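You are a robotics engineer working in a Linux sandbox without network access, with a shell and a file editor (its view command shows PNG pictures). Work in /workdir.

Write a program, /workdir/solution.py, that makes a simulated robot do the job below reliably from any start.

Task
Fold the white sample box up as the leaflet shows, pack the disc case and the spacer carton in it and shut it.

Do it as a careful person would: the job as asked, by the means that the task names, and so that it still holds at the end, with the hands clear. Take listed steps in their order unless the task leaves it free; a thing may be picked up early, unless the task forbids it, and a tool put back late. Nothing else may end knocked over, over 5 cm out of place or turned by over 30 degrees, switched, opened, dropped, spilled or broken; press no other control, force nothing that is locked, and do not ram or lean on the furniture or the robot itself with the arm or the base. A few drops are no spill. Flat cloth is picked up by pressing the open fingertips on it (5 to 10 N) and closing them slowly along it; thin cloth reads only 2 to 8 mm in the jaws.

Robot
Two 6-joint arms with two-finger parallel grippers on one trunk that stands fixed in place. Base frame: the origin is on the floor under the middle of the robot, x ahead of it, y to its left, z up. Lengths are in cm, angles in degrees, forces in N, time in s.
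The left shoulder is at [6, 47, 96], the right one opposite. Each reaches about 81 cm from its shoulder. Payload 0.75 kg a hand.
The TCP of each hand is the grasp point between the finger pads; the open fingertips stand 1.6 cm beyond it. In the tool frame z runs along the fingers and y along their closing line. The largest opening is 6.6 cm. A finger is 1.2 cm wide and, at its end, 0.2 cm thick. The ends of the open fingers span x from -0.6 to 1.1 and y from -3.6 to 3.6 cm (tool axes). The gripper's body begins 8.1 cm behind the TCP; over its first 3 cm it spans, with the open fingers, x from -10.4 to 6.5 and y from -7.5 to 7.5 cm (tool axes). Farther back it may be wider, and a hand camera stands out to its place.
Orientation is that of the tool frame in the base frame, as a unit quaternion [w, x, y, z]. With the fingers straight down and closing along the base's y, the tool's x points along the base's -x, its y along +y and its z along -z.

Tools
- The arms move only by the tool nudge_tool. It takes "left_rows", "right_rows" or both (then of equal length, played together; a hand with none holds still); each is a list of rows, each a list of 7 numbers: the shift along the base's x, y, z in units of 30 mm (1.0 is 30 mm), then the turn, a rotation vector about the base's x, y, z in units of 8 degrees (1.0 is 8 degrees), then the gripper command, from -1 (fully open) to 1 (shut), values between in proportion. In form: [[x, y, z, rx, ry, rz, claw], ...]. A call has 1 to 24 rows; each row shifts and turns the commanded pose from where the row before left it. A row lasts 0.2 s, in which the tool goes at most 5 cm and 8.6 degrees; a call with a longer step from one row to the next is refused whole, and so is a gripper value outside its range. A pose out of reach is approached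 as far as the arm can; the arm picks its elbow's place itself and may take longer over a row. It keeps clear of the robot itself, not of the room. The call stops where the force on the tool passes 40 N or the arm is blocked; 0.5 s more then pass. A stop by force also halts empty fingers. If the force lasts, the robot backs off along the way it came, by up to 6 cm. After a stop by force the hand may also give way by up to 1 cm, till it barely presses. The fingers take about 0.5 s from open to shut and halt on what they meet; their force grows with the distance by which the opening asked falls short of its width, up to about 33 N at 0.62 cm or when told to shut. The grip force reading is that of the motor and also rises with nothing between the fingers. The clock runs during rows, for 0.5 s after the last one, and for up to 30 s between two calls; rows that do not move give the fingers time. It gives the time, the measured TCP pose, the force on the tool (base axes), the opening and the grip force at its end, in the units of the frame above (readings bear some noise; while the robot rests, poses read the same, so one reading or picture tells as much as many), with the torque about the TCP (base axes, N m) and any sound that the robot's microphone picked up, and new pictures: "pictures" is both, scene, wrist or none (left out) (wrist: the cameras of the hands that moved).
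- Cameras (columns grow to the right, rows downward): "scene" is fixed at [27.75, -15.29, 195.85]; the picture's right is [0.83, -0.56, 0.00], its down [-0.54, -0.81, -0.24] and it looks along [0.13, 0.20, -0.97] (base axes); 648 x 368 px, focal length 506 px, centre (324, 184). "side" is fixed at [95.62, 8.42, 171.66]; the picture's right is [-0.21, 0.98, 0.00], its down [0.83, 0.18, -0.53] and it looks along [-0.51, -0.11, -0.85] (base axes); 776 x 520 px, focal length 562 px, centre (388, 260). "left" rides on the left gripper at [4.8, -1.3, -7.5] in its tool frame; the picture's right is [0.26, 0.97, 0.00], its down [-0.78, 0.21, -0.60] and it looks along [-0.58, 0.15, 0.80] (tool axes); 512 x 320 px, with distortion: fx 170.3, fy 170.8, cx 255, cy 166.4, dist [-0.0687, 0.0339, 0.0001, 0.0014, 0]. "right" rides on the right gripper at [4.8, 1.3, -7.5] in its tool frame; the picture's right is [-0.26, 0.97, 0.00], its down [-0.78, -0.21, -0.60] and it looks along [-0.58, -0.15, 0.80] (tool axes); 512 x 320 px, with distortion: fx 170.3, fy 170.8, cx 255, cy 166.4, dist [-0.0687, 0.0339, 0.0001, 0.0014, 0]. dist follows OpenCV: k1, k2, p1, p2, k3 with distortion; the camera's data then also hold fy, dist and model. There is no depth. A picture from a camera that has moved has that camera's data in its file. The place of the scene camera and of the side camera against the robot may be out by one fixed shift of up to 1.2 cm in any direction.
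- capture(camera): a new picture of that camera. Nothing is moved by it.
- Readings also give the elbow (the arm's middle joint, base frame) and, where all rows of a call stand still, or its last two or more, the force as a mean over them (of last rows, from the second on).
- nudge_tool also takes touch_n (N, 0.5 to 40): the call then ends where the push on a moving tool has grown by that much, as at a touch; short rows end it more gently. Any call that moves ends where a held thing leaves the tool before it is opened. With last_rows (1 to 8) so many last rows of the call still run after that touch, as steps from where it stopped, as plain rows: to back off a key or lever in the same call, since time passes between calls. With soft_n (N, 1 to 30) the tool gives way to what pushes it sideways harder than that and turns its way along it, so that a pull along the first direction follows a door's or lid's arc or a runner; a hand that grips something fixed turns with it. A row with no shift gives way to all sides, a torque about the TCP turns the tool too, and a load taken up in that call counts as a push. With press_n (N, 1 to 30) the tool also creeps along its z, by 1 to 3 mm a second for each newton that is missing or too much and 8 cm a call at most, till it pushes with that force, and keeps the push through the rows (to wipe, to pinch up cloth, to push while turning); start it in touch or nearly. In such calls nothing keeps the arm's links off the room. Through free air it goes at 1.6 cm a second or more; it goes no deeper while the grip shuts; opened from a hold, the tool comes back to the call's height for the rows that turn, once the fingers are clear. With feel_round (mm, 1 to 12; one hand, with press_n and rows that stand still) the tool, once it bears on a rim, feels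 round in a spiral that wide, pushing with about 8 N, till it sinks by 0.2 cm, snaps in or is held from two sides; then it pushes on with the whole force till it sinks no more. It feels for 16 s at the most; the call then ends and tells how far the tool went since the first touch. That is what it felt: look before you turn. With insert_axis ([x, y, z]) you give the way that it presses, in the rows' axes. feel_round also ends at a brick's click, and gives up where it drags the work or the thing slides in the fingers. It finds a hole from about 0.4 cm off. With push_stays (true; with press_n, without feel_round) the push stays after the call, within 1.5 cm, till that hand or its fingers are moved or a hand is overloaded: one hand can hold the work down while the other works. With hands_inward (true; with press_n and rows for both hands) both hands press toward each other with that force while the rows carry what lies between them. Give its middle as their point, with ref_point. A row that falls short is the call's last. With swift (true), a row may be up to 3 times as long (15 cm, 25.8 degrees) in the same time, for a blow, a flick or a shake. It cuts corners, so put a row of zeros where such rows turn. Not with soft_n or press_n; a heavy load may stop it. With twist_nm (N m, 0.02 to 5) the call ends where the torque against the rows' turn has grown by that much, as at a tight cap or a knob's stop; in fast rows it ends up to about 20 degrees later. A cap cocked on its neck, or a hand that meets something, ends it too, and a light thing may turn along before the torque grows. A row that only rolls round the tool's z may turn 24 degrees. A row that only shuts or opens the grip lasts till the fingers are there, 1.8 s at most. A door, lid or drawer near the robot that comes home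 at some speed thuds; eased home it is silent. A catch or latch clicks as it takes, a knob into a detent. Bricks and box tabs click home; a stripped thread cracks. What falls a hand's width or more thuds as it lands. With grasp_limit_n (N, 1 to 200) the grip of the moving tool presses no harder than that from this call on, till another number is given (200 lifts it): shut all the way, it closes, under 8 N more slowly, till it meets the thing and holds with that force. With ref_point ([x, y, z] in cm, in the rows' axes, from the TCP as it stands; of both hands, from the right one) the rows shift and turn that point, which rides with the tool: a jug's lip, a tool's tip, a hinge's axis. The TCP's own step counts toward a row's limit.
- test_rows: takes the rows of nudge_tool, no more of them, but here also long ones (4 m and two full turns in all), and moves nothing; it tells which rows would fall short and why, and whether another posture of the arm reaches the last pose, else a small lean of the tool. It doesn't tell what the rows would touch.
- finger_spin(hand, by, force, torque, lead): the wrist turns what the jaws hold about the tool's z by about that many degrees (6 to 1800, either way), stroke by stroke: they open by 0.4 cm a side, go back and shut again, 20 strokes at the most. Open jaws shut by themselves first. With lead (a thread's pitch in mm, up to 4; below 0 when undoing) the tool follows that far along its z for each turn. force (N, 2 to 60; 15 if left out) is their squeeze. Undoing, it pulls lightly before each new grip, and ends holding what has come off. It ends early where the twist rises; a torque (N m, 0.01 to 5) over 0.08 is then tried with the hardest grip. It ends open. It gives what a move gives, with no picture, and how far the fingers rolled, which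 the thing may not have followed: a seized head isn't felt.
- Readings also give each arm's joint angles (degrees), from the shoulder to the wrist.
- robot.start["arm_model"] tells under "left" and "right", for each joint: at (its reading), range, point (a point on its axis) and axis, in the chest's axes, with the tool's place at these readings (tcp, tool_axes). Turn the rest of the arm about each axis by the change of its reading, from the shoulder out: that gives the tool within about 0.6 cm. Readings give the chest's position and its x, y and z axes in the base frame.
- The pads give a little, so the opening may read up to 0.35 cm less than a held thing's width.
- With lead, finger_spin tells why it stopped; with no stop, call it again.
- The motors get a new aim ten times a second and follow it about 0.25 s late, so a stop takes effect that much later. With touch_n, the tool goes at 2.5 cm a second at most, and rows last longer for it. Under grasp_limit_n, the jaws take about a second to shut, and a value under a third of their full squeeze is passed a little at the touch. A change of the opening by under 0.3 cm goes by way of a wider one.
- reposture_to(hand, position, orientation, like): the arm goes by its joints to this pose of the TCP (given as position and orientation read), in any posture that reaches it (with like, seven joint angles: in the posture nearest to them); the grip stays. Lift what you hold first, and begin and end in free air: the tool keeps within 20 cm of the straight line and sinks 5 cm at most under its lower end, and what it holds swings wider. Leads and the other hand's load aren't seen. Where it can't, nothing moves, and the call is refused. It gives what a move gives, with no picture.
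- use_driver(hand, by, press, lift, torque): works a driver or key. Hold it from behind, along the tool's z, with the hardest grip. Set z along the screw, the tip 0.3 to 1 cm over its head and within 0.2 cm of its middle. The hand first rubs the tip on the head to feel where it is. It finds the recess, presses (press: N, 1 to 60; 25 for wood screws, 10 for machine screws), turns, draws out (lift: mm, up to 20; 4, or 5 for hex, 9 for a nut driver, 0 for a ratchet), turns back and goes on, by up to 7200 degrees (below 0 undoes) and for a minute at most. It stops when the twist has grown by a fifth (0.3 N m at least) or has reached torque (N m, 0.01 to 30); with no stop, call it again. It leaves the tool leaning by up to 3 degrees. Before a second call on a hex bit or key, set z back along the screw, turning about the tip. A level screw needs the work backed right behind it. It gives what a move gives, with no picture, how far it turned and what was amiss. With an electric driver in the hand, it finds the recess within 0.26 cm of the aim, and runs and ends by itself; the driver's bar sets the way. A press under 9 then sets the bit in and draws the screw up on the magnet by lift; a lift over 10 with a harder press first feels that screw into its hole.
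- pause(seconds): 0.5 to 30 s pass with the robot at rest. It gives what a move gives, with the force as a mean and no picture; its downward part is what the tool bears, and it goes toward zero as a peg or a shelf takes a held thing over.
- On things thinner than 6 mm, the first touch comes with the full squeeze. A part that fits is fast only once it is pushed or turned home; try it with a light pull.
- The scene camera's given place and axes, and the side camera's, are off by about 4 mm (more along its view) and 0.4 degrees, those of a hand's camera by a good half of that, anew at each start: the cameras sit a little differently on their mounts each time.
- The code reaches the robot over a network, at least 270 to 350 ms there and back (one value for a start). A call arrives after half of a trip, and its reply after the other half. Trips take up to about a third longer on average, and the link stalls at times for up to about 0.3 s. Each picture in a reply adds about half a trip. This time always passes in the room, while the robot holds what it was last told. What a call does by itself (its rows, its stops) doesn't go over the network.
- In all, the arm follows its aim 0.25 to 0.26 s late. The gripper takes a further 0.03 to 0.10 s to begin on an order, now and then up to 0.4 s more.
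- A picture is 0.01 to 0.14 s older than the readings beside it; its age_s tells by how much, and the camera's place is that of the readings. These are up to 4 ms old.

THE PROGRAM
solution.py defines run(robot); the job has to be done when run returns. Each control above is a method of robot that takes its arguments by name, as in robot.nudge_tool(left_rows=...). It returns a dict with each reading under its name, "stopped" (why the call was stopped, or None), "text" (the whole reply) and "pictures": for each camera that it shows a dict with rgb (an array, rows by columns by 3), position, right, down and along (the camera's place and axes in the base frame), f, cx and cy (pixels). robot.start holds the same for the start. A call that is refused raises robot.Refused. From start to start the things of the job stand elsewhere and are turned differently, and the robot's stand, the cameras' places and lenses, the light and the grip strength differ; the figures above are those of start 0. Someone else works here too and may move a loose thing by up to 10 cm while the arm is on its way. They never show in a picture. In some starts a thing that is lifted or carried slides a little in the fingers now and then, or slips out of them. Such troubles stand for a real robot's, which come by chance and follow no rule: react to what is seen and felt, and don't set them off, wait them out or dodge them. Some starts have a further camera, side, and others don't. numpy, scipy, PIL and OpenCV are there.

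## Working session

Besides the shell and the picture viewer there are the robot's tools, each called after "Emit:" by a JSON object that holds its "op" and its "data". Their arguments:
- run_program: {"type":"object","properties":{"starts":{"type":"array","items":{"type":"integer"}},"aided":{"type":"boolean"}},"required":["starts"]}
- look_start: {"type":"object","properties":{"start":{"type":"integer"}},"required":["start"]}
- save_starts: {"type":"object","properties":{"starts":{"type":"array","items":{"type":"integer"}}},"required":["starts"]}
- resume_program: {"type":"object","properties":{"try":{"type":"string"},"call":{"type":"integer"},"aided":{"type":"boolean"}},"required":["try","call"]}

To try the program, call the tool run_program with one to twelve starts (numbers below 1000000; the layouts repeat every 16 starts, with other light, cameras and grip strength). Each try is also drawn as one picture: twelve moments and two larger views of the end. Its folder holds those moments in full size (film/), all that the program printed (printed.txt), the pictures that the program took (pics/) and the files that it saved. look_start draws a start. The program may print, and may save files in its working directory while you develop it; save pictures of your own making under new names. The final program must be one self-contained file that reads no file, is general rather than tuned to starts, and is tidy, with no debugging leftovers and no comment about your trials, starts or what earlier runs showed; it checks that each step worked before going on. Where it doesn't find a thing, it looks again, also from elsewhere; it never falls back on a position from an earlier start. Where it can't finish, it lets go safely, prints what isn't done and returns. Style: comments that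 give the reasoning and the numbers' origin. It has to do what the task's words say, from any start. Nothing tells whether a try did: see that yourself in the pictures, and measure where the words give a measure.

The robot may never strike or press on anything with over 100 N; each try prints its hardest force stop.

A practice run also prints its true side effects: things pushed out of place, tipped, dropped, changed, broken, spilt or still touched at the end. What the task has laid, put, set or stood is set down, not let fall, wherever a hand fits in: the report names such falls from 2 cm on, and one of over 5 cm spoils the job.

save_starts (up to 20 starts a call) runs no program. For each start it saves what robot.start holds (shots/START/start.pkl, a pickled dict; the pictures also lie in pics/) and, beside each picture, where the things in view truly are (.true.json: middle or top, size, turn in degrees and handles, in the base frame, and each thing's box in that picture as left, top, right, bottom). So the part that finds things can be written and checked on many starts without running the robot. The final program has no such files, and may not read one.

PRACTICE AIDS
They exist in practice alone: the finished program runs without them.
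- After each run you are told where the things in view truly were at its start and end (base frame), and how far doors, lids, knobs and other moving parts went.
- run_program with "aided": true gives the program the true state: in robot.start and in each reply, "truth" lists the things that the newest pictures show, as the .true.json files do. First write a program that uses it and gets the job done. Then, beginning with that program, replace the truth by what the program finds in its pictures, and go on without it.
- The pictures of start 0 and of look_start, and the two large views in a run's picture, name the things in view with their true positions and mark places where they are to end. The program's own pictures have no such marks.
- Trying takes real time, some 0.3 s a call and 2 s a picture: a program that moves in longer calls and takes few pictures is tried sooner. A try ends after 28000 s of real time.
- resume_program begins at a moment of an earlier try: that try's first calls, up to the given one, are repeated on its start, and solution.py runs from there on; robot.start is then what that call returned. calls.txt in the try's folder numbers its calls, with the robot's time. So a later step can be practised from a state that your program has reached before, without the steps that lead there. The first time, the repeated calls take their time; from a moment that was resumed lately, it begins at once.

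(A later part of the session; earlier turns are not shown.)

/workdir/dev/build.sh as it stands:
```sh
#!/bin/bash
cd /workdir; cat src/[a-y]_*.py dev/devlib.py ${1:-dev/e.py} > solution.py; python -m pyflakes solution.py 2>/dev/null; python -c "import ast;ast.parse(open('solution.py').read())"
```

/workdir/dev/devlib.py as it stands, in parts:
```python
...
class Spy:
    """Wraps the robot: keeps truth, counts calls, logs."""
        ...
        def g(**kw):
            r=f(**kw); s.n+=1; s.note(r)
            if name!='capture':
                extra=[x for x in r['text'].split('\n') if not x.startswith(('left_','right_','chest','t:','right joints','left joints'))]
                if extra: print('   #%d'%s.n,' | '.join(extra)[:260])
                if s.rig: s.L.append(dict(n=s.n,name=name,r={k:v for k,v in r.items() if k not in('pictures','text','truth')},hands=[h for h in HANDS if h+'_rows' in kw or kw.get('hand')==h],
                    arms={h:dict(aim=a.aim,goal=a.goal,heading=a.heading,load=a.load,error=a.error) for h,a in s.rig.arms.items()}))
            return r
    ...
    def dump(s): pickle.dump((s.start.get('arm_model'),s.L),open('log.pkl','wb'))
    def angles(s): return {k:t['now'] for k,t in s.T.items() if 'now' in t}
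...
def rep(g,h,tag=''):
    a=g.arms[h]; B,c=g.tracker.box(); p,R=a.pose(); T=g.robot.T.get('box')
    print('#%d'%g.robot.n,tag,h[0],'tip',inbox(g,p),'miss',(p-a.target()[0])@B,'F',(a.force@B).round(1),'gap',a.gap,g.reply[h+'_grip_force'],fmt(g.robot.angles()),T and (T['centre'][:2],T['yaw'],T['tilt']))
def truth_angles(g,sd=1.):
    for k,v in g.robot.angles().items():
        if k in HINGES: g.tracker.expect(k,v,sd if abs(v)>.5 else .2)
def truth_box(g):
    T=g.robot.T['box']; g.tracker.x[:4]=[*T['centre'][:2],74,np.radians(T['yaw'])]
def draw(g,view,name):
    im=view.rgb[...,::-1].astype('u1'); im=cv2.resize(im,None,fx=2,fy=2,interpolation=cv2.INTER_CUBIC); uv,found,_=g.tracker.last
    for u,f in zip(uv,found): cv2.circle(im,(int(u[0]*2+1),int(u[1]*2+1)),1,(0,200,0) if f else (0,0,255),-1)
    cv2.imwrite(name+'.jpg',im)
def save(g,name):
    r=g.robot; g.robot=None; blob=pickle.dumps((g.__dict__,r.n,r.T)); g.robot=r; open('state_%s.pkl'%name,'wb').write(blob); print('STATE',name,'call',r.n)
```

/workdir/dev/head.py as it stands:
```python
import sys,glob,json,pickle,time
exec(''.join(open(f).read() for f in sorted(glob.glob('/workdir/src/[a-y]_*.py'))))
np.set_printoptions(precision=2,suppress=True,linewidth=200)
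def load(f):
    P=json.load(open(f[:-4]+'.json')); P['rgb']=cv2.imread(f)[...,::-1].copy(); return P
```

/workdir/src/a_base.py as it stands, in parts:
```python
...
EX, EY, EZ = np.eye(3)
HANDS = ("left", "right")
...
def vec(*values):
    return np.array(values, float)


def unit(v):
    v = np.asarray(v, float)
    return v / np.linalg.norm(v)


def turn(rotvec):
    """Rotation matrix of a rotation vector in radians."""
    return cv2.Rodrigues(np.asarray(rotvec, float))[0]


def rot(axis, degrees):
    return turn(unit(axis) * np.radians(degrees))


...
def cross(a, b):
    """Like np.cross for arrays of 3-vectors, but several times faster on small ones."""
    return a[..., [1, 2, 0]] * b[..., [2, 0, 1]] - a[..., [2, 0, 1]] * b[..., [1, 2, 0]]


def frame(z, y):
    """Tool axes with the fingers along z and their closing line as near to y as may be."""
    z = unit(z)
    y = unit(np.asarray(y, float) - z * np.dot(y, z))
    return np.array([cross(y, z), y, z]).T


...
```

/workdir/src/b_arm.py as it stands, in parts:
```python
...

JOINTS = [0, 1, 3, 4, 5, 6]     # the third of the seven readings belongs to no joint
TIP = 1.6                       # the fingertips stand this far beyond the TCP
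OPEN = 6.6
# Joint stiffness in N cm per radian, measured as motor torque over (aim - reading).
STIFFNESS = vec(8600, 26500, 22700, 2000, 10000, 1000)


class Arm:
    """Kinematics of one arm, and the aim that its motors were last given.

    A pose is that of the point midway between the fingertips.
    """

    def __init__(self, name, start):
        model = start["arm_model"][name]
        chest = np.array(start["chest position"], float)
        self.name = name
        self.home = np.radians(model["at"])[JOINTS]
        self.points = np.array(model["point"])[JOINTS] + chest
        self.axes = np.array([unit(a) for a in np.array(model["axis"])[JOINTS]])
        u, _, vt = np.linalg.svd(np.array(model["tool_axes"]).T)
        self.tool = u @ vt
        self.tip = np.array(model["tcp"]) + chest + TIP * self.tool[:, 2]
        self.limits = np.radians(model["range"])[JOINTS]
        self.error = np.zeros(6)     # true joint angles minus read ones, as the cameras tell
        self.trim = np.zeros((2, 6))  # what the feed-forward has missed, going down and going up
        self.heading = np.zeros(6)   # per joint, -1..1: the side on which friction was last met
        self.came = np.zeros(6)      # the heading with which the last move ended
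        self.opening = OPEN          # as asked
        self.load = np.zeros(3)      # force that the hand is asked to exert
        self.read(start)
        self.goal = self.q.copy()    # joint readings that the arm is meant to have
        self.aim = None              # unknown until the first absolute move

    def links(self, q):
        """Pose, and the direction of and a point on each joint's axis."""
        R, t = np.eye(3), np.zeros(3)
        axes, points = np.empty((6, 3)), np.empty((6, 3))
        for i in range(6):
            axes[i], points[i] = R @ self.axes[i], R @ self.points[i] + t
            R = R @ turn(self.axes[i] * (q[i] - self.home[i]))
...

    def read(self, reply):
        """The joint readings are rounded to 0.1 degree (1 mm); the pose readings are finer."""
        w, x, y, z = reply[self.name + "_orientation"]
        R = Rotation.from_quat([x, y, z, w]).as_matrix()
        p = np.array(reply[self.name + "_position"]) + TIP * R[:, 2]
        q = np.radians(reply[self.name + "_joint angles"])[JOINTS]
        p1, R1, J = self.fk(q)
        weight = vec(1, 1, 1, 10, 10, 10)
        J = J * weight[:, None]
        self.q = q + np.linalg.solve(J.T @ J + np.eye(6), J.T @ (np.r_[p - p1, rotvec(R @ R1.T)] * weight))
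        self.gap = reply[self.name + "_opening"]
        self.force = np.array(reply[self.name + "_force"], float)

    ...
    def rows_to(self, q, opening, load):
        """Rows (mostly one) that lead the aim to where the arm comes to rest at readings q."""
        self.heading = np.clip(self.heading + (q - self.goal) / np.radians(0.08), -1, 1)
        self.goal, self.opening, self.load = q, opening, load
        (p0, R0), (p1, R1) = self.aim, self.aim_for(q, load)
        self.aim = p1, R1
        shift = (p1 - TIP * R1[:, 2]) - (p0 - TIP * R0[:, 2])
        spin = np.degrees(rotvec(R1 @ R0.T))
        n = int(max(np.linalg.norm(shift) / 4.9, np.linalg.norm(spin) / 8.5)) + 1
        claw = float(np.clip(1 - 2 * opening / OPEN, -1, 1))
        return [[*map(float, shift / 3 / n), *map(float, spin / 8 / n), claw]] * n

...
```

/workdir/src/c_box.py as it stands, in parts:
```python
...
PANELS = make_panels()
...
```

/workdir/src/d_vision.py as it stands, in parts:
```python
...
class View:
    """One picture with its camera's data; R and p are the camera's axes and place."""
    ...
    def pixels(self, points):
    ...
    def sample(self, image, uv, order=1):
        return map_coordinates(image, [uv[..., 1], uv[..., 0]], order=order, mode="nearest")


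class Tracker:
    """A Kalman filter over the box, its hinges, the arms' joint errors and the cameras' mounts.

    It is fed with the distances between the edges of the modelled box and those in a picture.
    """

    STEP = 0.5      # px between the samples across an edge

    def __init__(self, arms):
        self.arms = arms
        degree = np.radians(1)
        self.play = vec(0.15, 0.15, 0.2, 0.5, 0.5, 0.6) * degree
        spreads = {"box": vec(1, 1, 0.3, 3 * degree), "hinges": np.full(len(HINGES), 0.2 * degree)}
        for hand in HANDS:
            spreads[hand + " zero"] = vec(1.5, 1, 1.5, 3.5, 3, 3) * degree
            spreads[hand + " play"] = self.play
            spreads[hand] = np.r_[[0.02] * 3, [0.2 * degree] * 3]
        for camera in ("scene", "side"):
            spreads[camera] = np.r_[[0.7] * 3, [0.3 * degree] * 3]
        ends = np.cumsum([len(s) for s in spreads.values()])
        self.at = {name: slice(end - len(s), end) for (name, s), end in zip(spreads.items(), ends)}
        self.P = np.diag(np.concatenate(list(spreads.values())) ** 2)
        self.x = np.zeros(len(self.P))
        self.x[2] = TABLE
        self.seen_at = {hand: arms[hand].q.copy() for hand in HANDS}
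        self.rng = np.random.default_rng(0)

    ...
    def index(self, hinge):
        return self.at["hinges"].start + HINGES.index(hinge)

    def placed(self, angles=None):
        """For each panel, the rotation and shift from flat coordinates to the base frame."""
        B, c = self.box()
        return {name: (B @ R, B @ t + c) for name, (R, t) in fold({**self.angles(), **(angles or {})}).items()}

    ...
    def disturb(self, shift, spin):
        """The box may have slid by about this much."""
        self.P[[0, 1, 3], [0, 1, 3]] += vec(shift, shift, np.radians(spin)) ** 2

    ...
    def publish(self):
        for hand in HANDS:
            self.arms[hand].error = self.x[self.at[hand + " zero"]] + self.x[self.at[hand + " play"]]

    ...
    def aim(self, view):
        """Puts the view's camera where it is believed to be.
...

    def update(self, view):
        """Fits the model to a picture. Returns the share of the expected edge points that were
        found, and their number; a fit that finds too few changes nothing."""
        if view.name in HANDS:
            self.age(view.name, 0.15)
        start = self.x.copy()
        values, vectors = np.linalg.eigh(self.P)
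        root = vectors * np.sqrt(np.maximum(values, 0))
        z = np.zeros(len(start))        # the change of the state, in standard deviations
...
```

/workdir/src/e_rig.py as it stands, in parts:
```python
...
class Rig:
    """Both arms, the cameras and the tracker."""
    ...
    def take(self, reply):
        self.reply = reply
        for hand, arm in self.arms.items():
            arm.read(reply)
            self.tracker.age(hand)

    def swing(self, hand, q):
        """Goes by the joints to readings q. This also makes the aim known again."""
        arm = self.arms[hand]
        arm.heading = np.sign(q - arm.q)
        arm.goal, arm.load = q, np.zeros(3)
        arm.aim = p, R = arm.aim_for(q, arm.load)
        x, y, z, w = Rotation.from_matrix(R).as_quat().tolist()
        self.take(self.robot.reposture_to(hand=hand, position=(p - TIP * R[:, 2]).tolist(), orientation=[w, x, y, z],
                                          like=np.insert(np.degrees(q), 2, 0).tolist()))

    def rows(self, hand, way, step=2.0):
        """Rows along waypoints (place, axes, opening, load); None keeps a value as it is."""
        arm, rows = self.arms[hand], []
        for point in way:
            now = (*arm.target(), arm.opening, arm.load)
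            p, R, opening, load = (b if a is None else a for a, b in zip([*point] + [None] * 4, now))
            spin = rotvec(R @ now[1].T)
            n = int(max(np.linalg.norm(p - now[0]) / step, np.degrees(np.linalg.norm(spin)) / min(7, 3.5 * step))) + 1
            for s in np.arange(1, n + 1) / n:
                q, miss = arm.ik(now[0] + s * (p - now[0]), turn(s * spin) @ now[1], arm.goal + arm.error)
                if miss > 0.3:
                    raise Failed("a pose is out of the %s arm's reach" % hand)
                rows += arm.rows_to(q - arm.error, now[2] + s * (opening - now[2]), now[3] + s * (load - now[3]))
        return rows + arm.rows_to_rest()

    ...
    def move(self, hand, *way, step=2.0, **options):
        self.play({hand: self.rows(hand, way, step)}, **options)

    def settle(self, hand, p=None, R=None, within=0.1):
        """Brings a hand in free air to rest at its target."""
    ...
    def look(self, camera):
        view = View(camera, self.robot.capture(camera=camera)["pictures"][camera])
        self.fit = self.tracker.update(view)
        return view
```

```bash
cd /workdir; python - <<'E'
s=open('src/b_arm.py').read()
a=s.index("JOINTS = "); b=s.index("    def read(")
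s=s[:a]+'''JOINTS = [0, 1, 3, 4, 5, 6]     # the third of the seven readings belongs to no joint
TIP = vec(0.37, 0, 1.6)         # midway between the fingertips, from the TCP; x as the pictures show it
OPEN = 6.6
# Joint stiffness in N cm per radian, measured as motor torque over (aim - reading).
STIFFNESS = vec(8600, 26500, 22700, 2000, 10000, 1000)


class Arm:
    """Kinematics of one arm, and the aim that its motors were last given.

    A pose is that of the point midway between the fingertips. With all readings at zero the arm
    points straight up, and its joints turn about z, y, y, z, y, z.
    """

    def __init__(self, name, start):
        model = start["arm_model"][name]
        home, axes, points = (np.array(model[k], float)[JOINTS] for k in ("at", "axis", "point"))
        self.name = name
        self.sense = np.sign(axes[0, 2])            # the left arm is the mirror image of the right
        self.shoulder = points[1] + start["chest position"]
        self.upper = (points[2] - points[1]) @ rot(EZ, self.sense * home[0]) @ rot(EY, home[1]) * [1, 0, 1]
        self.forearm = np.linalg.norm(points[4] - points[2])
        self.hand = TIP + EZ * np.linalg.norm(model["tcp"] - points[4])
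        self.limits = np.radians(model["range"])[JOINTS]
        self.error = np.zeros(6)     # true joint angles minus read ones, as the cameras tell
        self.trim = np.zeros((2, 6))  # what the feed-forward has missed, going down and going up
        self.heading = np.zeros(6)   # per joint, -1..1: the side on which friction is being met
        self.came = np.zeros(6)      # the heading with which the last move ended
        self.opening = OPEN          # as asked
        self.load = np.zeros(3)      # force that the hand is asked to exert
        self.read(start)
        self.goal = self.q.copy()    # joint readings that the arm is meant to have
        self.aim = None              # unknown until the first absolute move

    def links(self, q):
        """Pose, and the direction of and a point on each joint's axis."""
        up = self.sense * EZ
        R, p = np.eye(3), self.shoulder
        axes, points = np.empty((6, 3)), np.empty((6, 3))
        for i, (axis, link) in enumerate(((up, 0), (EY, self.upper), (EY, EZ * self.forearm), (up, 0), (EY, 0),
                                          (up, self.hand))):
            axes[i], points[i] = R @ axis, p
            R = R @ turn(axis * q[i])
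            p = p + R @ (link * np.ones(3))
        return p, R, axes, points

    def fk(self, q):
        p, R, axes, points = self.links(q)
        return p, R, np.vstack([cross(axes, p - points).T, axes.T])

    def ik(self, p, R, near=None):
        """Joint angles for a pose, elbow up, the wrist's in the posture next to near; or None."""
        x, y, z = p - R @ self.hand - self.shoulder
        out, upper, slant = np.hypot(x, y), np.linalg.norm(self.upper), np.arctan2(self.upper[0], self.upper[2])
        cosine = (out ** 2 + z ** 2 - upper ** 2 - self.forearm ** 2) / (2 * upper * self.forearm)
        if abs(cosine) >= 1:
            return None
        waist, bend = np.arctan2(y, x), np.arccos(cosine)
        lift = np.arctan2(out, z) - np.arctan2(self.forearm * np.sin(bend), upper + self.forearm * cosine)
        M = (turn(EZ * waist) @ turn(EY * (lift + bend))).T @ R
        roll, pitch, spin = np.arctan2(M[1, 2], M[0, 2]), np.arccos(np.clip(M[2, 2], -1, 1)), np.arctan2(M[2, 1], -M[2, 0])
        q = vec(waist * self.sense, lift - slant, bend + slant, roll * self.sense, pitch, spin * self.sense)
        if near is not None:
            other = q * [1, 1, 1, 1, -1, 1] + [0, 0, 0, np.pi, 0, np.pi]
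            q = min((near + (c - near + np.pi) % (2 * np.pi) - np.pi for c in (q, other)),
                    key=lambda c: np.abs(c - near).sum())
        return q

'''+s[b:]
s=s.replace('+ TIP * R[:, 2]','+ R @ TIP').replace("(p1 - TIP * R1[:, 2]) - (p0 - TIP * R0[:, 2])","(p1 - R1 @ TIP) - (p0 - R0 @ TIP)")
open('src/b_arm.py','w').write(s)
s=open('src/e_rig.py').read()
s=s.replace("(p - TIP * R[:, 2])","(p - R @ TIP)").replace("q, miss = arm.ik","q = arm.ik").replace("if miss > 0.3:","if q is None:")
s=s.replace("""        self.fit = self.tracker.update(view)
""","""        if camera in HANDS and self.arms[camera].gap > OPEN - 0.05 and not self.arms[camera].load.any():
            self.tracker.find_fingers(view)
        self.fit = self.tracker.update(view)
""")
open('src/e_rig.py','w').write(s)
s=open('src/d_vision.py').read()
s=s.replace("spreads[hand] = np.r_[[0.02] * 3,","spreads[hand] = np.r_[[0.25] * 3,")
s=s.replace('''    def update(self, view):''','''    def find_fingers(self, view):
        """Tells where a hand's camera sits, from the outline of the open fingers in its picture."""
        arm, part = self.arms[view.name], self.at[view.name]
        if np.trace(self.P[part, part][:3, :3]) < 0.07 ** 2:
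            return
        self.aim(view)
        p, R = arm.pose()
        X, along, core = (a @ R.T for a in FINGER_OUTLINE)
        X, shift = X + p, np.zeros(3)
        image = cv2.GaussianBlur(view.rgb.max(2), (0, 0), 0.6)
        for radius in (10, 7, 4, 2.5, 2):
            uv = view.pixels(X - view.R @ shift)
            normal = (view.pixels(X - view.R @ shift + 0.05 * along) - uv)[:, ::-1] * [1, -1]
            normal *= (np.sign(((uv - view.pixels(core + p - view.R @ shift)) * normal).sum(1))
                       / np.linalg.norm(normal, axis=1))[:, None]
            offsets = np.arange(-radius, radius + 0.1, 0.25)
            slope = np.gradient(view.sample(image, uv[:, None] + normal[:, None] * offsets[:, None], 3), axis=1)
            miss, found = offsets[slope.argmax(1)], slope.max(1) > 0.02 * view.white
            J = np.stack([((view.pixels(X - view.R @ (shift + 0.01 * e)) - uv) * normal).sum(1) / 0.01 for e in np.eye(3)], 1)
            step = np.zeros(3)
            for _ in range(4):
                weight = found / (1 + ((miss - J @ step) / (radius / 5)) ** 2)
                H = J.T @ (J * weight[:, None]) + 4 * np.eye(3)
                step = np.linalg.solve(H, J.T @ (weight * miss))
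            shift += step
        if (found & (np.abs(miss - J @ step) < 0.7)).mean() > 0.8:
            rows = np.eye(len(self.x))[part][:3]
            gain = self.P @ rows.T @ np.linalg.inv(rows @ self.P @ rows.T + np.linalg.inv(H) + 0.02 ** 2 * np.eye(3))
            self.x += gain @ shift
            self.P -= gain @ rows @ self.P
            self.publish()

    def update(self, view):''')
s=s.replace('''class Tracker:''','''def make_finger_outline():
    """Points on the open fingers' outline near their tips, as the hand's camera sees it: place
    (from the point between the tips), direction of the edge, and a point inside that finger."""
    rows = []
    for s in (1, -1):
        for start, way in (((0.48, 3.54, 0), (0.44, 0.78, -2)), ((0.48, 3.3, 0), (-0.8, 0, 0)),
                           ((-0.48, 3.3, 0), (-0.87, 0.22, -2.5))):
            start, way = vec(*start) * [1, s, 1], vec(*way) * [1, s, 1]
            rows += [(start + k * way, unit(way), vec(0, 3.7 * s, -1)) for k in np.linspace(0.2, 1, 7)]
    return np.array(rows).transpose(1, 0, 2)


FINGER_OUTLINE = make_finger_outline()


class Tracker:''')
open('src/d_vision.py','w').write(s)
E
cat > dev/t3.py <<'E'
exec(open('/workdir/dev/head.py').read())
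for s in range(0,16,3):
  st=pickle.load(open(f'shots/{s}/start.pkl','rb')); arms={h:Arm(h,st) for h in HANDS}; T=Tracker(arms)
  for h in HANDS:
    a=arms[h]; p,R,J=a.fk(a.q); v=View(h,st['pictures'][h]); T.find_fingers(v); m=T.x[T.at[h]][:3]
    print(s,h,np.degrees(a.q)-np.array(st[h+'_joint angles'])[JOINTS],np.abs(a.ik(p,R)-a.q).max().round(4),-R.T@v.R@m,np.sqrt(np.diag(T.P)[T.at[h]][:3]))
E
python dev/t3.py
cat > dev/e.py <<'E'
DOWN=frame([0,0,-1],[0,1,0])
def okq(a,poses):
    q=None; cost=0
    for p,R in poses:
        q1=a.ik(p,R,q)
        if q1 is None or (q1<a.limits[:,0]+.15).any() or (q1>a.limits[:,1]-.15).any() or q1[2]<.6 or abs(q1[4])<.3: return None
        if q is None: q0=q1
        q=q1
    return q0
def straddle(g,h,flap,along,L,press=15,grip=8,steps=(10,20,30),step=2,leans=(0,10,20,30,40),phi0=-2.6):
    a=g.arms[h]; spy=g.robot; A=6.6-.45-L
    def hf():
        par,hinge,out,_=PANELS[flap]; R,t=g.tracker.placed()[par]; o=R@out; return R@hinge+t+cross(o,EZ)*along,o,cross(o,EZ)
    def pose(phi,gap,lift=0):
        H,o,t=hf(); R=rot(t,phi)@rot(o,lean)@frame(-EZ,flip*o); I=H-A*o+EZ*(0.15+lift)
        y=R[:,1]*flip; low=R[:,0]*0.48*np.sign(-R[2,0]) if abs(lean)>1 else 0*EZ
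        return I+y*gap/2-low,R
    q=None
    for lean,flip in[(s*l,f) for l in leans for s in(1,-1) for f in(1,-1)]:
        q=okq(a,[pose(phi0,6.6,8),pose(0,6.6),pose(15,6),pose(steps[-1],6,0),pose(steps[-1],6,6)])
        if q is not None: break
    print('=====',h,flap,'lean',lean,flip,press,grip,step,q)
    if q is None: return
    g.swing(h,q); g.settle(h); v=g.look(h)
    g.settle(h,*pose(phi0,6.6,1.5)); v=g.look(h)
    g.settle(h,*pose(phi0,6.6,.6)); rep(g,h,'ready')
    g.move(h,pose(phi0,6.6),(None,None,None,-press*EZ),step=.4); rep(g,h,'down'); v=g.look(h); rep(g,h,'down')
    g.move(h,(*pose(phi0,6.1),4.5),(),(),(),grasp_limit_n=grip); rep(g,h,'shut')
    for phi in steps:
        f=np.radians(phi); d=A*np.cos(f)+np.sqrt(L*L-(A*np.sin(f))**2)
        g.move(h,(*pose(phi,d),d-1.2),step=step); rep(g,h,'phi %d'%phi)
    g.move(h,(None,None,6.6),(),());
    g.move(h,(*pose(steps[-1],6.6),6.6,0*EZ),pose(steps[-1],6.6,6)); rep(g,h,'away'); truth_angles(g); g.tracker.disturb(.5,2)
    g.take(spy.pause(seconds=5)); rep(g,h,'wait'); v=g.look(h); draw(g,v,'w%d'%spy.n)
def park(g,h): g.swing(h,g.arms[h].ik(vec(35,35 if h=='left' else -35,95),DOWN))
def run(robot):
    spy=Spy(robot); g=Rig(spy); spy.rig=g; truth_box(g)
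    try:
        for h in HANDS: park(g,h)
        g.look('scene')
        straddle(g,'left','left side',0,5.05,steps=(25,))
        straddle(g,'left','left wing',0,4.2,steps=(12,25),press=22,grip=14)
        straddle(g,'left','tuck',0,4.3,steps=(8,16,24,32,40),press=22,grip=20)
        park(g,'left')
        straddle(g,'right','right side',0,5.05,steps=(20,40),press=22,grip=14)
        straddle(g,'right','inner',0,4.8,steps=(20,40),press=22,grip=14)
    finally: spy.dump()
E
dev/build.sh
```

```text
0 left [ 0.01  0.02  0.    0.02 -0.03  0.1 ] 0.0 [ 0.39 -0.25 -0.12] [0.02 0.03 0.04]
0 right [-0.01  0.04 -0.03 -0.   -0.04  0.  ] 0.0 [-0.36 -0.09  0.23] [0.02 0.03 0.05]
3 left [ 0.04 -0.04  0.08 -0.2  -0.05  0.03] 0.0 [-0.2  -0.32 -0.03] [0.02 0.03 0.04]
3 right [ 0.03 -0.01  0.    0.03  0.    0.13] 0.0 [0. 0. 0.] [0.25 0.25 0.25]
6 left [ 0.02 -0.04  0.04 -0.08 -0.08  0.09] 0.0 [-0.28  0.11  0.12] [0.02 0.03 0.05]
6 right [ 0.03 -0.03 -0.01 -0.1  -0.09  0.07] 0.0 [-0.14 -0.31  0.2 ] [0.02 0.03 0.05]
9 left [-0.02  0.06 -0.04 -0.07 -0.04  0.04] 0.0 [ 0.08 -0.07 -0.27] [0.02 0.03 0.04]
9 right [-0.02  0.03 -0.06  0.01 -0.03 -0.05] 0.0 [ 0.38 -0.13 -0.47] [0.02 0.03 0.04]
12 left [ 0.02 -0.02  0.12 -0.09 -0.12  0.08] 0.0 [-0.21  0.27  0.14] [0.02 0.03 0.04]
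12 right [ 0.02 -0.11  0.06 -0.05 -0.13  0.12] 0.0 [0.29 0.15 0.02] [0.02 0.03 0.04]
15 left [-0.01 -0.02  0.    0.06 -0.06 -0.02] 0.0 [ 0.41 -0.07 -0.13] [0.02 0.03 0.04]
15 right [ 0.01 -0.05 -0.04  0.07  0.03  0.13] 0.0 [-0.22  0.09  0.1 ] [0.02 0.03 0.05]
```

Emit:
{"op": "run_program", "data": {"starts": [9], "aided": true}}

```text
start 9: the program ran to its end; ended at 132 s after 71 calls; force stops 0; side effects: none; picture: runs/012_start9/film.png
truly, at the start (base frame, cm): white sample box middle [39.9, 0.0, 74.1], turned -7.0 degrees; disc case middle [37.9, -31.0, 75.1], turned -148.0 degrees; white sample box inside top [39.9, 0.2, 74.3], turned -7.0 degrees; spacer carton middle [52.0, -32.1, 75.1], turned -54.0 degrees; white sample box left side middle [28.3, 1.5, 74.1], turned to -0.0 degrees (shut 90.0, open 0.0); white sample box back wall middle [41.3, 11.7, 74.1], turned to -0.0 degrees (shut 90.0, open 0.0); white sample box left back ear middle [29.7, 13.0, 74.1], turned to 0.0 degrees (shut 90.0, open 0.0); white sample box front wall middle [38.5, -11.6, 74.1], turned to -0.0 degrees (shut 90.0, open 0.0); white sample box left front ear middle [26.9, -10.2, 74.1], turned to -0.0 degrees (shut 90.0, open 0.0); white sample box right side middle [51.5, -1.4, 74.1], turned to 0.0 degrees (shut 90.0, open 0.0); white sample box wall top middle [38.1, -14.5, 74.1], turned to -0.0 degrees (shut 90.0, open 0.0); white sample box right back ear middle [52.9, 10.2, 74.1], turned to 0.0 degrees (shut 90.0, open 0.0); white sample box inner wall middle [37.8, -17.3, 74.1], turned to -0.0 degrees (shut 90.0, open 0.0); white sample box lid middle [42.7, 22.8, 74.1], turned to 0.0 degrees (shut 90.0, open 0.0); white sample box left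 lid wing middle [32.1, 24.4, 74.1], turned to 0.0 degrees (shut 90.0, open 0.0); white sample box right front ear middle [50.1, -13.0, 74.1], turned to -0.0 degrees (shut 90.0, open 0.0)
truly, at the end (base frame, cm): white sample box middle [40.4, 0.4, 74.2], turned -7.0 degrees; disc case middle [37.9, -31.0, 75.1], turned -148.0 degrees; white sample box inside top [40.4, 0.5, 74.3], turned -7.0 degrees; spacer carton middle [52.0, -32.1, 75.1], turned -54.0 degrees; white sample box inner wall middle [38.4, -16.9, 74.8], turned to 14.3 degrees (shut 90.0, open 0.0); white sample box wall top middle [38.7, -14.2, 74.2], turned to 0.2 degrees (shut 90.0, open 0.0); white sample box front wall middle [39.0, -11.3, 74.2], turned to -0.1 degrees (shut 90.0, open 0.0); white sample box left front ear middle [27.4, -10.0, 74.5], turned to 0.0 degrees (shut 90.0, open 0.0); white sample box right front ear middle [50.7, -12.6, 74.2], turned to 0.1 degrees (shut 90.0, open 0.0); white sample box left side middle [28.7, 1.7, 74.5], turned to 7.7 degrees (shut 90.0, open 0.0); white sample box right side middle [52.0, -1.0, 74.2], turned to 0.1 degrees (shut 90.0, open 0.0); white sample box lid flap middle [44.2, 33.8, 74.2], turned to 0.3 degrees (shut 90.0, open 0.0); white sample box left lid wing middle [32.4, 24.7, 74.6], turned to 12.7 degrees (shut 90.0, open 0.0); white sample box lid middle [43.0, 23.1, 74.1], turned to 0.0 degrees (shut 90.0, open 0.0); white sample box back wall middle [41.7, 12.0, 74.1], turned to 0.0 degrees (shut 90.0, open 0.0); white sample box left back ear middle [30.1, 13.3, 74.5], turned to 0.0 degrees (shut 90.0, open 0.0)
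truly, parts that move: white sample box left side turns from 90 (shut) to 0 (open) degrees: -0 at the start, -0 to 7.7 on the way, 7.7 at the end; white sample box back wall turns from 90 (shut) to 0 (open) degrees: -0 at the start, -0.2 to -0 on the way, 0 at the end; white sample box left back ear turns from 90 (shut) to 0 (open) degrees: 0 at the start, 0 to 0 on the way, 0 at the end; white sample box front wall turns from 90 (shut) to 0 (open) degrees: -0 at the start, -0.2 to 0.1 on the way, -0.1 at the end; white sample box left front ear turns from 90 (shut) to 0 (open) degrees: -0 at the start, -0 to -0 on the way, 0 at the end; white sample box right side turns from 90 (shut) to 0 (open) degrees: 0 at the start, 0 to 0.1 on the way, 0.1 at the end; white sample box wall top turns from 90 (shut) to 0 (open) degrees: -0 at the start, -0 to 12.4 on the way, 0.2 at the end; white sample box right back ear turns from 90 (shut) to 0 (open) degrees: 0 at the start, 0 to 0 on the way, 0 at the end
ip [-0.15 33.18 -0.05] miss [-0.15  0.13 -0.19] F [ 1.8 -0.4 18.2] gap 6.61 0.1 LS=8 LW=13 tuck=1 ([40.2, -0.1], -7.0, 0)
#46 down l tip [-0.15 33.16 -0.01] miss [-0.15  0.13 -0.19] F [ 1.8 -0.4 18.2] gap 6.61 0.1 LS=8 LW=13 tuck=1 ([40.2, -0.1], -7.0, 0)
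#47 shut l tip [-0.16 32.96  0.  ] miss [-0.16  0.17 -0.16] F [ 1.5 -0.2 19.5] gap 5.88 17.4 LS=8 LW=13 tuck=1 ([40.2, 0.0], -7.0, 0)
#48 phi 8 l tip [-0.24 33.23  0.42] miss [-0.23  0.41 -0.28] F [ 1.3  2.8 19.2] gap 4.84 0.0 LS=8 LW=13 ([40.2, -0.2], -7.0, 0)
#49 phi 16 l tip [-0.29 33.14  0.71] miss [-0.29  0.47 -0.4 ] F [-0.8  2.9 17.5] gap 4.79 0.1 LS=8 LW=13 ([40.2, -0.2], -7.0, 0)
#50 phi 24 l tip [-0.33 32.94  0.98] miss [-0.33  0.47 -0.52] F [ 2.4  3.9 18.5] gap 4.59 0.1 LS=8 LW=13 ([40.2, -0.2], -7.0, 0)
#51 phi 32 l tip [-0.32 32.69  1.19] miss [-0.32  0.5  -0.62] F [ 3.2  4.8 18.1] gap 4.34 0.1 LS=8 LW=13 ([40.2, -0.2], -7.0, 0)
#52 phi 40 l tip [-0.34 32.6   1.54] miss [-0.34  0.72 -0.53] F [ 3.9  5.2 20.7] gap 4.59 0.1 LS=8 LW=13 ([40.2, -0.2], -7.0, 0)
#54 away l tip [ 0.1  32.38  8.27] miss [ 0.09  0.09 -0.14] F [ 1.  -1.  -1.8] gap 6.61 0.0 LS=8 LW=13 ([40.1, -0.3], -7.0, 0)
#55 wait l tip [ 0.09 32.36  8.31] miss [ 0.09  0.07 -0.1 ] F [ 0.8 -0.2 -0.9] gap 6.61 0.0 LS=8 LW=13 ([40.1, -0.3], -7.0, 0)
===== right right side lean -40 -1 22 14 2 None
===== right inner lean 0 1 22 14 2 [ 0.74  0.45  1.72  0.04  0.94 -2.31]
#62 ready r tip [  0.05 -16.87   0.78] miss [0.05 0.01 0.03] F [0.7 0.7 0.2] gap 6.61 0.0 LS=8 LW=13 ([40.1, -0.3], -7.0, 0)
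#63 down r tip [  0.05 -16.84   0.15] miss [0.05 0.03 0.  ] F [ 0.4  1.3 20.5] gap 6.58 0.0 LS=8 LW=13 ([40.1, -0.3], -7.0, 0)
#64 down r tip [  0.03 -16.88   0.1 ] miss [0.05 0.03 0.  ] F [ 0.4  1.3 20.5] gap 6.58 0.0 LS=8 LW=13 ([40.1, -0.3], -7.0, 0)
#65 shut r tip [  0.03 -16.62   0.07] miss [ 0.03  0.   -0.08] F [-1.  -1.1 22.2] gap 6.02 12.1 LS=8 top=1 LW=13 ([40.1, -0.3], -7.0, 0)
#66 phi 20 r tip [  0.05 -16.61   1.26] miss [ 0.04 -0.2  -0.09] F [ 1.9 -4.5 19.5] gap 5.6 10.1 LS=8 top=12 inner=13 LW=13 ([40.1, -0.3], -7.0, 0)
#67 phi 40 r tip [ -0.05 -16.32   1.99] miss [-0.05 -0.55 -0.16] F [ -4.1 -11.4  24.9] gap 5.04 11.6 LS=8 top=8 inner=39 LW=13 ([40.1, -0.3], -7.0, 0)
#69 away r tip [  0.12 -16.17   8.43] miss [ 0.12 -0.06  0.01] F [ 1.2  0.5 -1.2] gap 6.55 0.0 LS=8 inner=14 LW=13 ([40.4, 0.4], -7.0, 0)
#70 wait r tip [  0.09 -16.14   8.44] miss [ 0.09 -0.04  0.03] F [ 0.8  0.6 -0.6] gap 6.55 0.0 LS=8 inner=14 LW=13 ([40.4, 0.4], -7.0, 0)
```

```bash
cd /workdir; head -32 runs/012*/printed.txt | cut -c1-170
```

```text
===== left left side lean 0 1 15 8 2 [ 1.11  0.64  1.37 -0.04  1.1   2.58]
#13 ready l tip [-11.35  -0.02   0.82] miss [-0.01 -0.02  0.07] F [ 0.5 -1.7 -0.4] gap 6.61 0.0  ([39.9, 0.0], -7.0, 0)
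#14 down l tip [-11.45   0.14  -0.32] miss [-0.1   0.15 -0.47] F [ 1.4 -3.9 10. ] gap 6.61 0.0  ([39.9, 0.0], -7.0, 0)
#15 down l tip [-11.48   0.2   -0.32] miss [-0.1   0.15 -0.47] F [ 1.4 -3.9 10. ] gap 6.61 0.0  ([39.9, 0.0], -7.0, 0)
#16 shut l tip [-11.27   0.22  -0.29] miss [-0.17  0.22 -0.46] F [-1.1 -0.8 11.2] gap 6.05 8.8  ([39.9, 0.1], -7.0, 0)
#17 phi 25 l tip [-10.62   0.42   0.78] miss [ 0.13  0.44 -0.79] F [ 1.4 -4.9  8.2] gap 4.76 0.0 LS=8 ([39.8, 0.2], -7.0, 0)
#19 away l tip [-11.02  -0.13   7.68] miss [ 0.02 -0.13 -0.02] F [ 1.1 -2.4 -1.3] gap 6.61 0.1 LS=8 ([40.1, 0.0], -7.0, 0)
#20 wait l tip [-11.01  -0.1    7.7 ] miss [ 0.03 -0.1   0.  ] F [ 1.7 -0.6 -0.1] gap 6.61 0.0 LS=8 ([40.1, 0.0], -7.0, 0)
===== left left wing lean 0 1 22 14 2 [ 0.71  0.22  2.09 -0.04  0.79  2.19]
#29 ready l tip [-10.09  23.02   0.65] miss [-0.04  0.02 -0.06] F [ 1.9 -1.3 -0.6] gap 6.61 0.2 LS=8 ([40.1, 0.0], -7.0, 0)
#30 down l tip [-10.21  23.07  -0.05] miss [-0.17  0.07 -0.17] F [ 1.2  0.4 18.5] gap 6.61 0.1 LS=8 ([40.1, 0.0], -7.0, 0)
#31 down l tip [-10.23  23.12  -0.08] miss [-0.17  0.07 -0.17] F [ 1.2  0.4 18.5] gap 6.61 0.1 LS=8 ([40.1, 0.0], -7.0, 0)
#32 shut l tip [-10.02  23.17  -0.04] miss [-0.22  0.17 -0.16] F [-1.7  0.2 19. ] gap 5.94 11.9 LS=8 ([40.0, 0.0], -7.0, 0)
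#33 phi 12 l tip [-9.88 23.17  0.65] miss [-0.13  0.2  -0.25] F [-2.3  0.1 16.8] gap 5.82 12.2 LS=8 LW=20 ([40.0, 0.0], -7.0, 0)
#34 phi 25 l tip [-9.41 23.3   1.04] miss [ 0.01  0.31 -0.47] F [-0.8 -2.  10. ] gap 4.68 0.1 LS=8 LW=13 ([39.9, 0.1], -7.0, 0)
#36 away l tip [-9.83 22.99  7.7 ] miss [-0.09 -0.01  0.04] F [-1.1  0.6 -1. ] gap 6.61 0.0 LS=8 LW=13 tuck=1 ([40.2, -0.1], -7.0, 0)
#37 wait l tip [-9.78 22.98  7.74] miss [-0.04 -0.01  0.08] F [-1.5  0.6 -0.2] gap 6.61 0.1 LS=8 LW=13 tuck=1 ([40.2, -0.1], -7.0, 0)
===== left tuck lean 0 1 22 20 2 [0.33 0.39 1.82 0.06 0.92 0.18]
#44 ready l tip [ 0.02 33.1   0.77] miss [0.02 0.05 0.02] F [ 0.3  0.4 -0.6] gap 6.61 0.1 LS=8 LW=13 tuck=1 ([40.2, -0.1], -7.0, 0)
#45 down l tip [-0.15 33.18 -0.05] miss [-0.15  0.13 -0.19] F [ 1.8 -0.4 18.2] gap 6.61 0.1 LS=8 LW=13 tuck=1 ([40.2, -0.1], -7.0, 0)
#46 down l tip [-0.15 33.16 -0.01] miss [-0.15  0.13 -0.19] F [ 1.8 -0.4 18.2] gap 6.61 0.1 LS=8 LW=13 tuck=1 ([40.2, -0.1], -7.0, 0)
#47 shut l tip [-0.16 32.96  0.  ] miss [-0.16  0.17 -0.16] F [ 1.5 -0.2 19.5] gap 5.88 17.4 LS=8 LW=13 tuck=1 ([40.2, 0.0], -7.0, 0)
#48 phi 8 l tip [-0.24 33.23  0.42] miss [-0.23  0.41 -0.28] F [ 1.3  2.8 19.2] gap 4.84 0.0 LS=8 LW=13 ([40.2, -0.2], -7.0, 0)
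#49 phi 16 l tip [-0.29 33.14  0.71] miss [-0.29  0.47 -0.4 ] F [-0.8  2.9 17.5] gap 4.79 0.1 LS=8 LW=13 ([40.2, -0.2], -7.0, 0)
#50 phi 24 l tip [-0.33 32.94  0.98] miss [-0.33  0.47 -0.52] F [ 2.4  3.9 18.5] gap 4.59 0.1 LS=8 LW=13 ([40.2, -0.2], -7.0, 0)
#51 phi 32 l tip [-0.32 32.69  1.19] miss [-0.32  0.5  -0.62] F [ 3.2  4.8 18.1] gap 4.34 0.1 LS=8 LW=13 ([40.2, -0.2], -7.0, 0)
#52 phi 40 l tip [-0.34 32.6   1.54] miss [-0.34  0.72 -0.53] F [ 3.9  5.2 20.7] gap 4.59 0.1 LS=8 LW=13 ([40.2, -0.2], -7.0, 0)
#54 away l tip [ 0.1  32.38  8.27] miss [ 0.09  0.09 -0.14] F [ 1.  -1.  -1.8] gap 6.61 0.0 LS=8 LW=13 ([40.1, -0.3], -7.0, 0)
#55 wait l tip [ 0.09 32.36  8.31] miss [ 0.09  0.07 -0.1 ] F [ 0.8 -0.2 -0.9] gap 6.61 0.0 LS=8 LW=13 ([40.1, -0.3], -7.0, 0)
===== right right side lean -40 -1 22 14 2 None
===== right inner lean 0 1 22 14 2 [ 0.74  0.45  1.72  0.04  0.94 -2.31]
#62 ready r tip [  0.05 -16.87   0.78] miss [0.05 0.01 0.03] F [0.7 0.7 0.2] gap 6.61 0.0 LS=8 LW=13 ([40.1, -0.3], -7.0, 0)
```

```bash
cd /workdir; cat >> dev/devlib.py <<'E'
def begin(robot,cls=None):
    spy=Spy(robot); cls=cls or Rig
    if 'STATE' in globals() and robot.start['t']>0:
        d,spy.n,T=pickle.loads(zlib.decompress(base64.b64decode(STATE))); g=cls.__new__(cls); g.__dict__.update(d); g.robot=spy; spy.T={**T,**spy.T}; g.resumed=True
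    else: g=cls(spy); g.resumed=False
    spy.rig=g; return g
def save(g,name):
    r=g.robot; d={k:v for k,v in g.__dict__.items() if k!='robot'}; d['reply']={k:v for k,v in d['reply'].items() if k not in('pictures','truth')}
    class PK(pickle.Pickler):
        pass
    import copyreg,sys,types
    open('state_%s.pkl'%name,'wb').write(dumps((d,r.n,r.T))); print('STATE',name,'call',r.n)
def enc(o,memo):
    if type(o).__name__ in('Arm','Tracker','Item') :
        if id(o) not in memo: memo[id(o)]=m={'__cls__':type(o).__name__}; m.update({k:enc(v,memo) for k,v in o.__dict__.items()})
        return memo[id(o)]
    if isinstance(o,dict): return {k:enc(v,memo) for k,v in o.items()}
    if isinstance(o,(list,tuple)): return type(o)(enc(v,memo) for v in o)
    return o
def dec(o,memo):
    if isinstance(o,dict) and '__cls__' in o:
        if id(o) not in memo:
            c=globals()[o['__cls__']]; memo[id(o)]=m=c.__new__(c); m.__dict__.update({k:dec(v,memo) for k,v in o.items() if k!='__cls__'})
        return memo[id(o)]
    if isinstance(o,dict): return {k:dec(v,memo) for k,v in o.items()}
    if isinstance(o,(list,tuple)): return type(o)(dec(v,memo) for v in o)
    return o
def dumps(o): return pickle.dumps(enc(o,{}))
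E
python - <<'E'
s=open('/workdir/dev/devlib.py').read()
s=s.replace("d,spy.n,T=pickle.loads(zlib.decompress(base64.b64decode(STATE)))","d,spy.n,T=dec(pickle.loads(zlib.decompress(base64.b64decode(STATE))),{})")
s=s.replace("""    class PK(pickle.Pickler):
        pass
    import copyreg,sys,types
""","")
a=s.index("def save(g,name):"); b=s.index("def begin")
s=s[:a]+s[b:]
open('/workdir/dev/devlib.py','w').write(s)
E
cat > dev/build.sh <<'E'
#!/bin/bash
# build.sh [statefile]
cd /workdir; cat src/[a-y]_*.py dev/devlib.py dev/e.py > solution.py
if [ -n "$1" ]; then python -c "
import sys,zlib,base64
print('STATE=%r'%base64.b64encode(zlib.compress(open(sys.argv[1],'rb').read())).decode())" $1 >> solution.py; fi
python -c "import ast;ast.parse(open('solution.py').read())"
E
cat > dev/e.py <<'E'
DOWN=frame([0,0,-1],[0,1,0])
def okq(a,poses):
    q=None; cost=0
    for p,R in poses:
        q1=a.ik(p,R,q)
        if q1 is None or (q1<a.limits[:,0]+.15).any() or (q1>a.limits[:,1]-.15).any() or q1[2]<.6 or abs(q1[4])<.25: return None
        if q is None: q0=q1
        q=q1
    return q0
def rock(g,h,flap,along,L,press=15,grip=6,phi1=25,phi2=33,step=2,leans=(0,10,20,30,40),phi0=-2.6,n=5):
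    a=g.arms[h]; spy=g.robot; A=min(1.2,6.6-.45-L)
    def hf():
        par,hinge,out,_=PANELS[flap]; R,t=g.tracker.placed()[par]; o=R@out; return R@hinge+t+cross(o,EZ)*along,o,cross(o,EZ)
    def pose(phi,gap,lift=0):
        H,o,t=hf(); R=rot(t,phi)@rot(o,lean)@frame(-EZ,flip*o); I=H-A*o+EZ*(0.15+lift)
        y=R[:,1]*flip; low=R[:,0]*0.48*np.sign(-R[2,0]) if abs(lean)>1 else 0*EZ
        return I+y*gap/2-low,R
    q=None
    for lean,flip in[(s*l,f) for l in leans for s in(1,-1) for f in(1,-1)]:
        q=okq(a,[pose(phi0,6.6,6),pose(0,6.6),pose(15,6),pose(phi2,6,0),pose(phi2,1,0),pose(phi2,6,6)])
        if q is not None: break
    print('=====',h,flap,'lean',lean,flip,press,grip,step,q)
    if q is None: return
    g.swing(h,q); g.settle(h); v=g.look(h)
    g.settle(h,*pose(phi0,6.6,1.5)); v=g.look(h)
    g.settle(h,*pose(phi0,6.6,.6))
    g.move(h,pose(phi0,6.6),(None,None,None,-press*EZ),step=.4); rep(g,h,'down')
    for k in range(n):
        th=np.radians(spy.angles()[flap]); d=A+L*np.cos(th)
        g.move(h,(*pose(phi0,d),d-1.),(),(),(),grasp_limit_n=grip if k==0 else 8); rep(g,h,'shut')
        if np.degrees(th)>42:
            for gap in(3.5,2.5,A+.4): 
                if gap<d: g.move(h,(*pose(0,gap),gap),(),()); rep(g,h,'gap %.1f'%gap)
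            for phi in(15,phi2): g.move(h,(*pose(phi,gap),gap-.3),(),()); rep(g,h,'phi %d'%phi)
        else:
            ph=phi1 if k==0 else phi2; way=[]
            for phi in np.linspace(0,ph,5)[1:]:
                f=np.radians(phi); t=th+1.23*f; d=A*np.cos(f)+L*np.cos(t-f); way.append((*pose(phi,d),d-1.))
            g.move(h,*way,step=step); rep(g,h,'phi %d'%phi)
        g.move(h,(*pose(phi,6.6),6.6),step=1); g.move(h,pose(phi0,6.6)); rep(g,h,'back')
        if spy.angles()[flap]>75: break
    g.move(h,(*pose(0,6.6),6.6,0*EZ),pose(0,6.6,7)); rep(g,h,'away'); truth_angles(g); g.tracker.disturb(.5,2)
    g.take(spy.pause(seconds=10)); rep(g,h,'wait'); v=g.look(h); draw(g,v,'w%d'%spy.n)
def park(g,h): g.swing(h,g.arms[h].ik(vec(35,35 if h=='left' else -35,95),DOWN))
def run(robot):
    g=begin(robot); spy=g.robot; truth_box(g)
    try:
        for h in HANDS: park(g,h)
        g.look('scene')
        rock(g,'left','left wing',0,4.2,grip=4)
        park(g,'left')
        rock(g,'right','right side',5,5.05,grip=6)
    finally: spy.dump()
E
dev/build.sh
```

```text
(no output)
```

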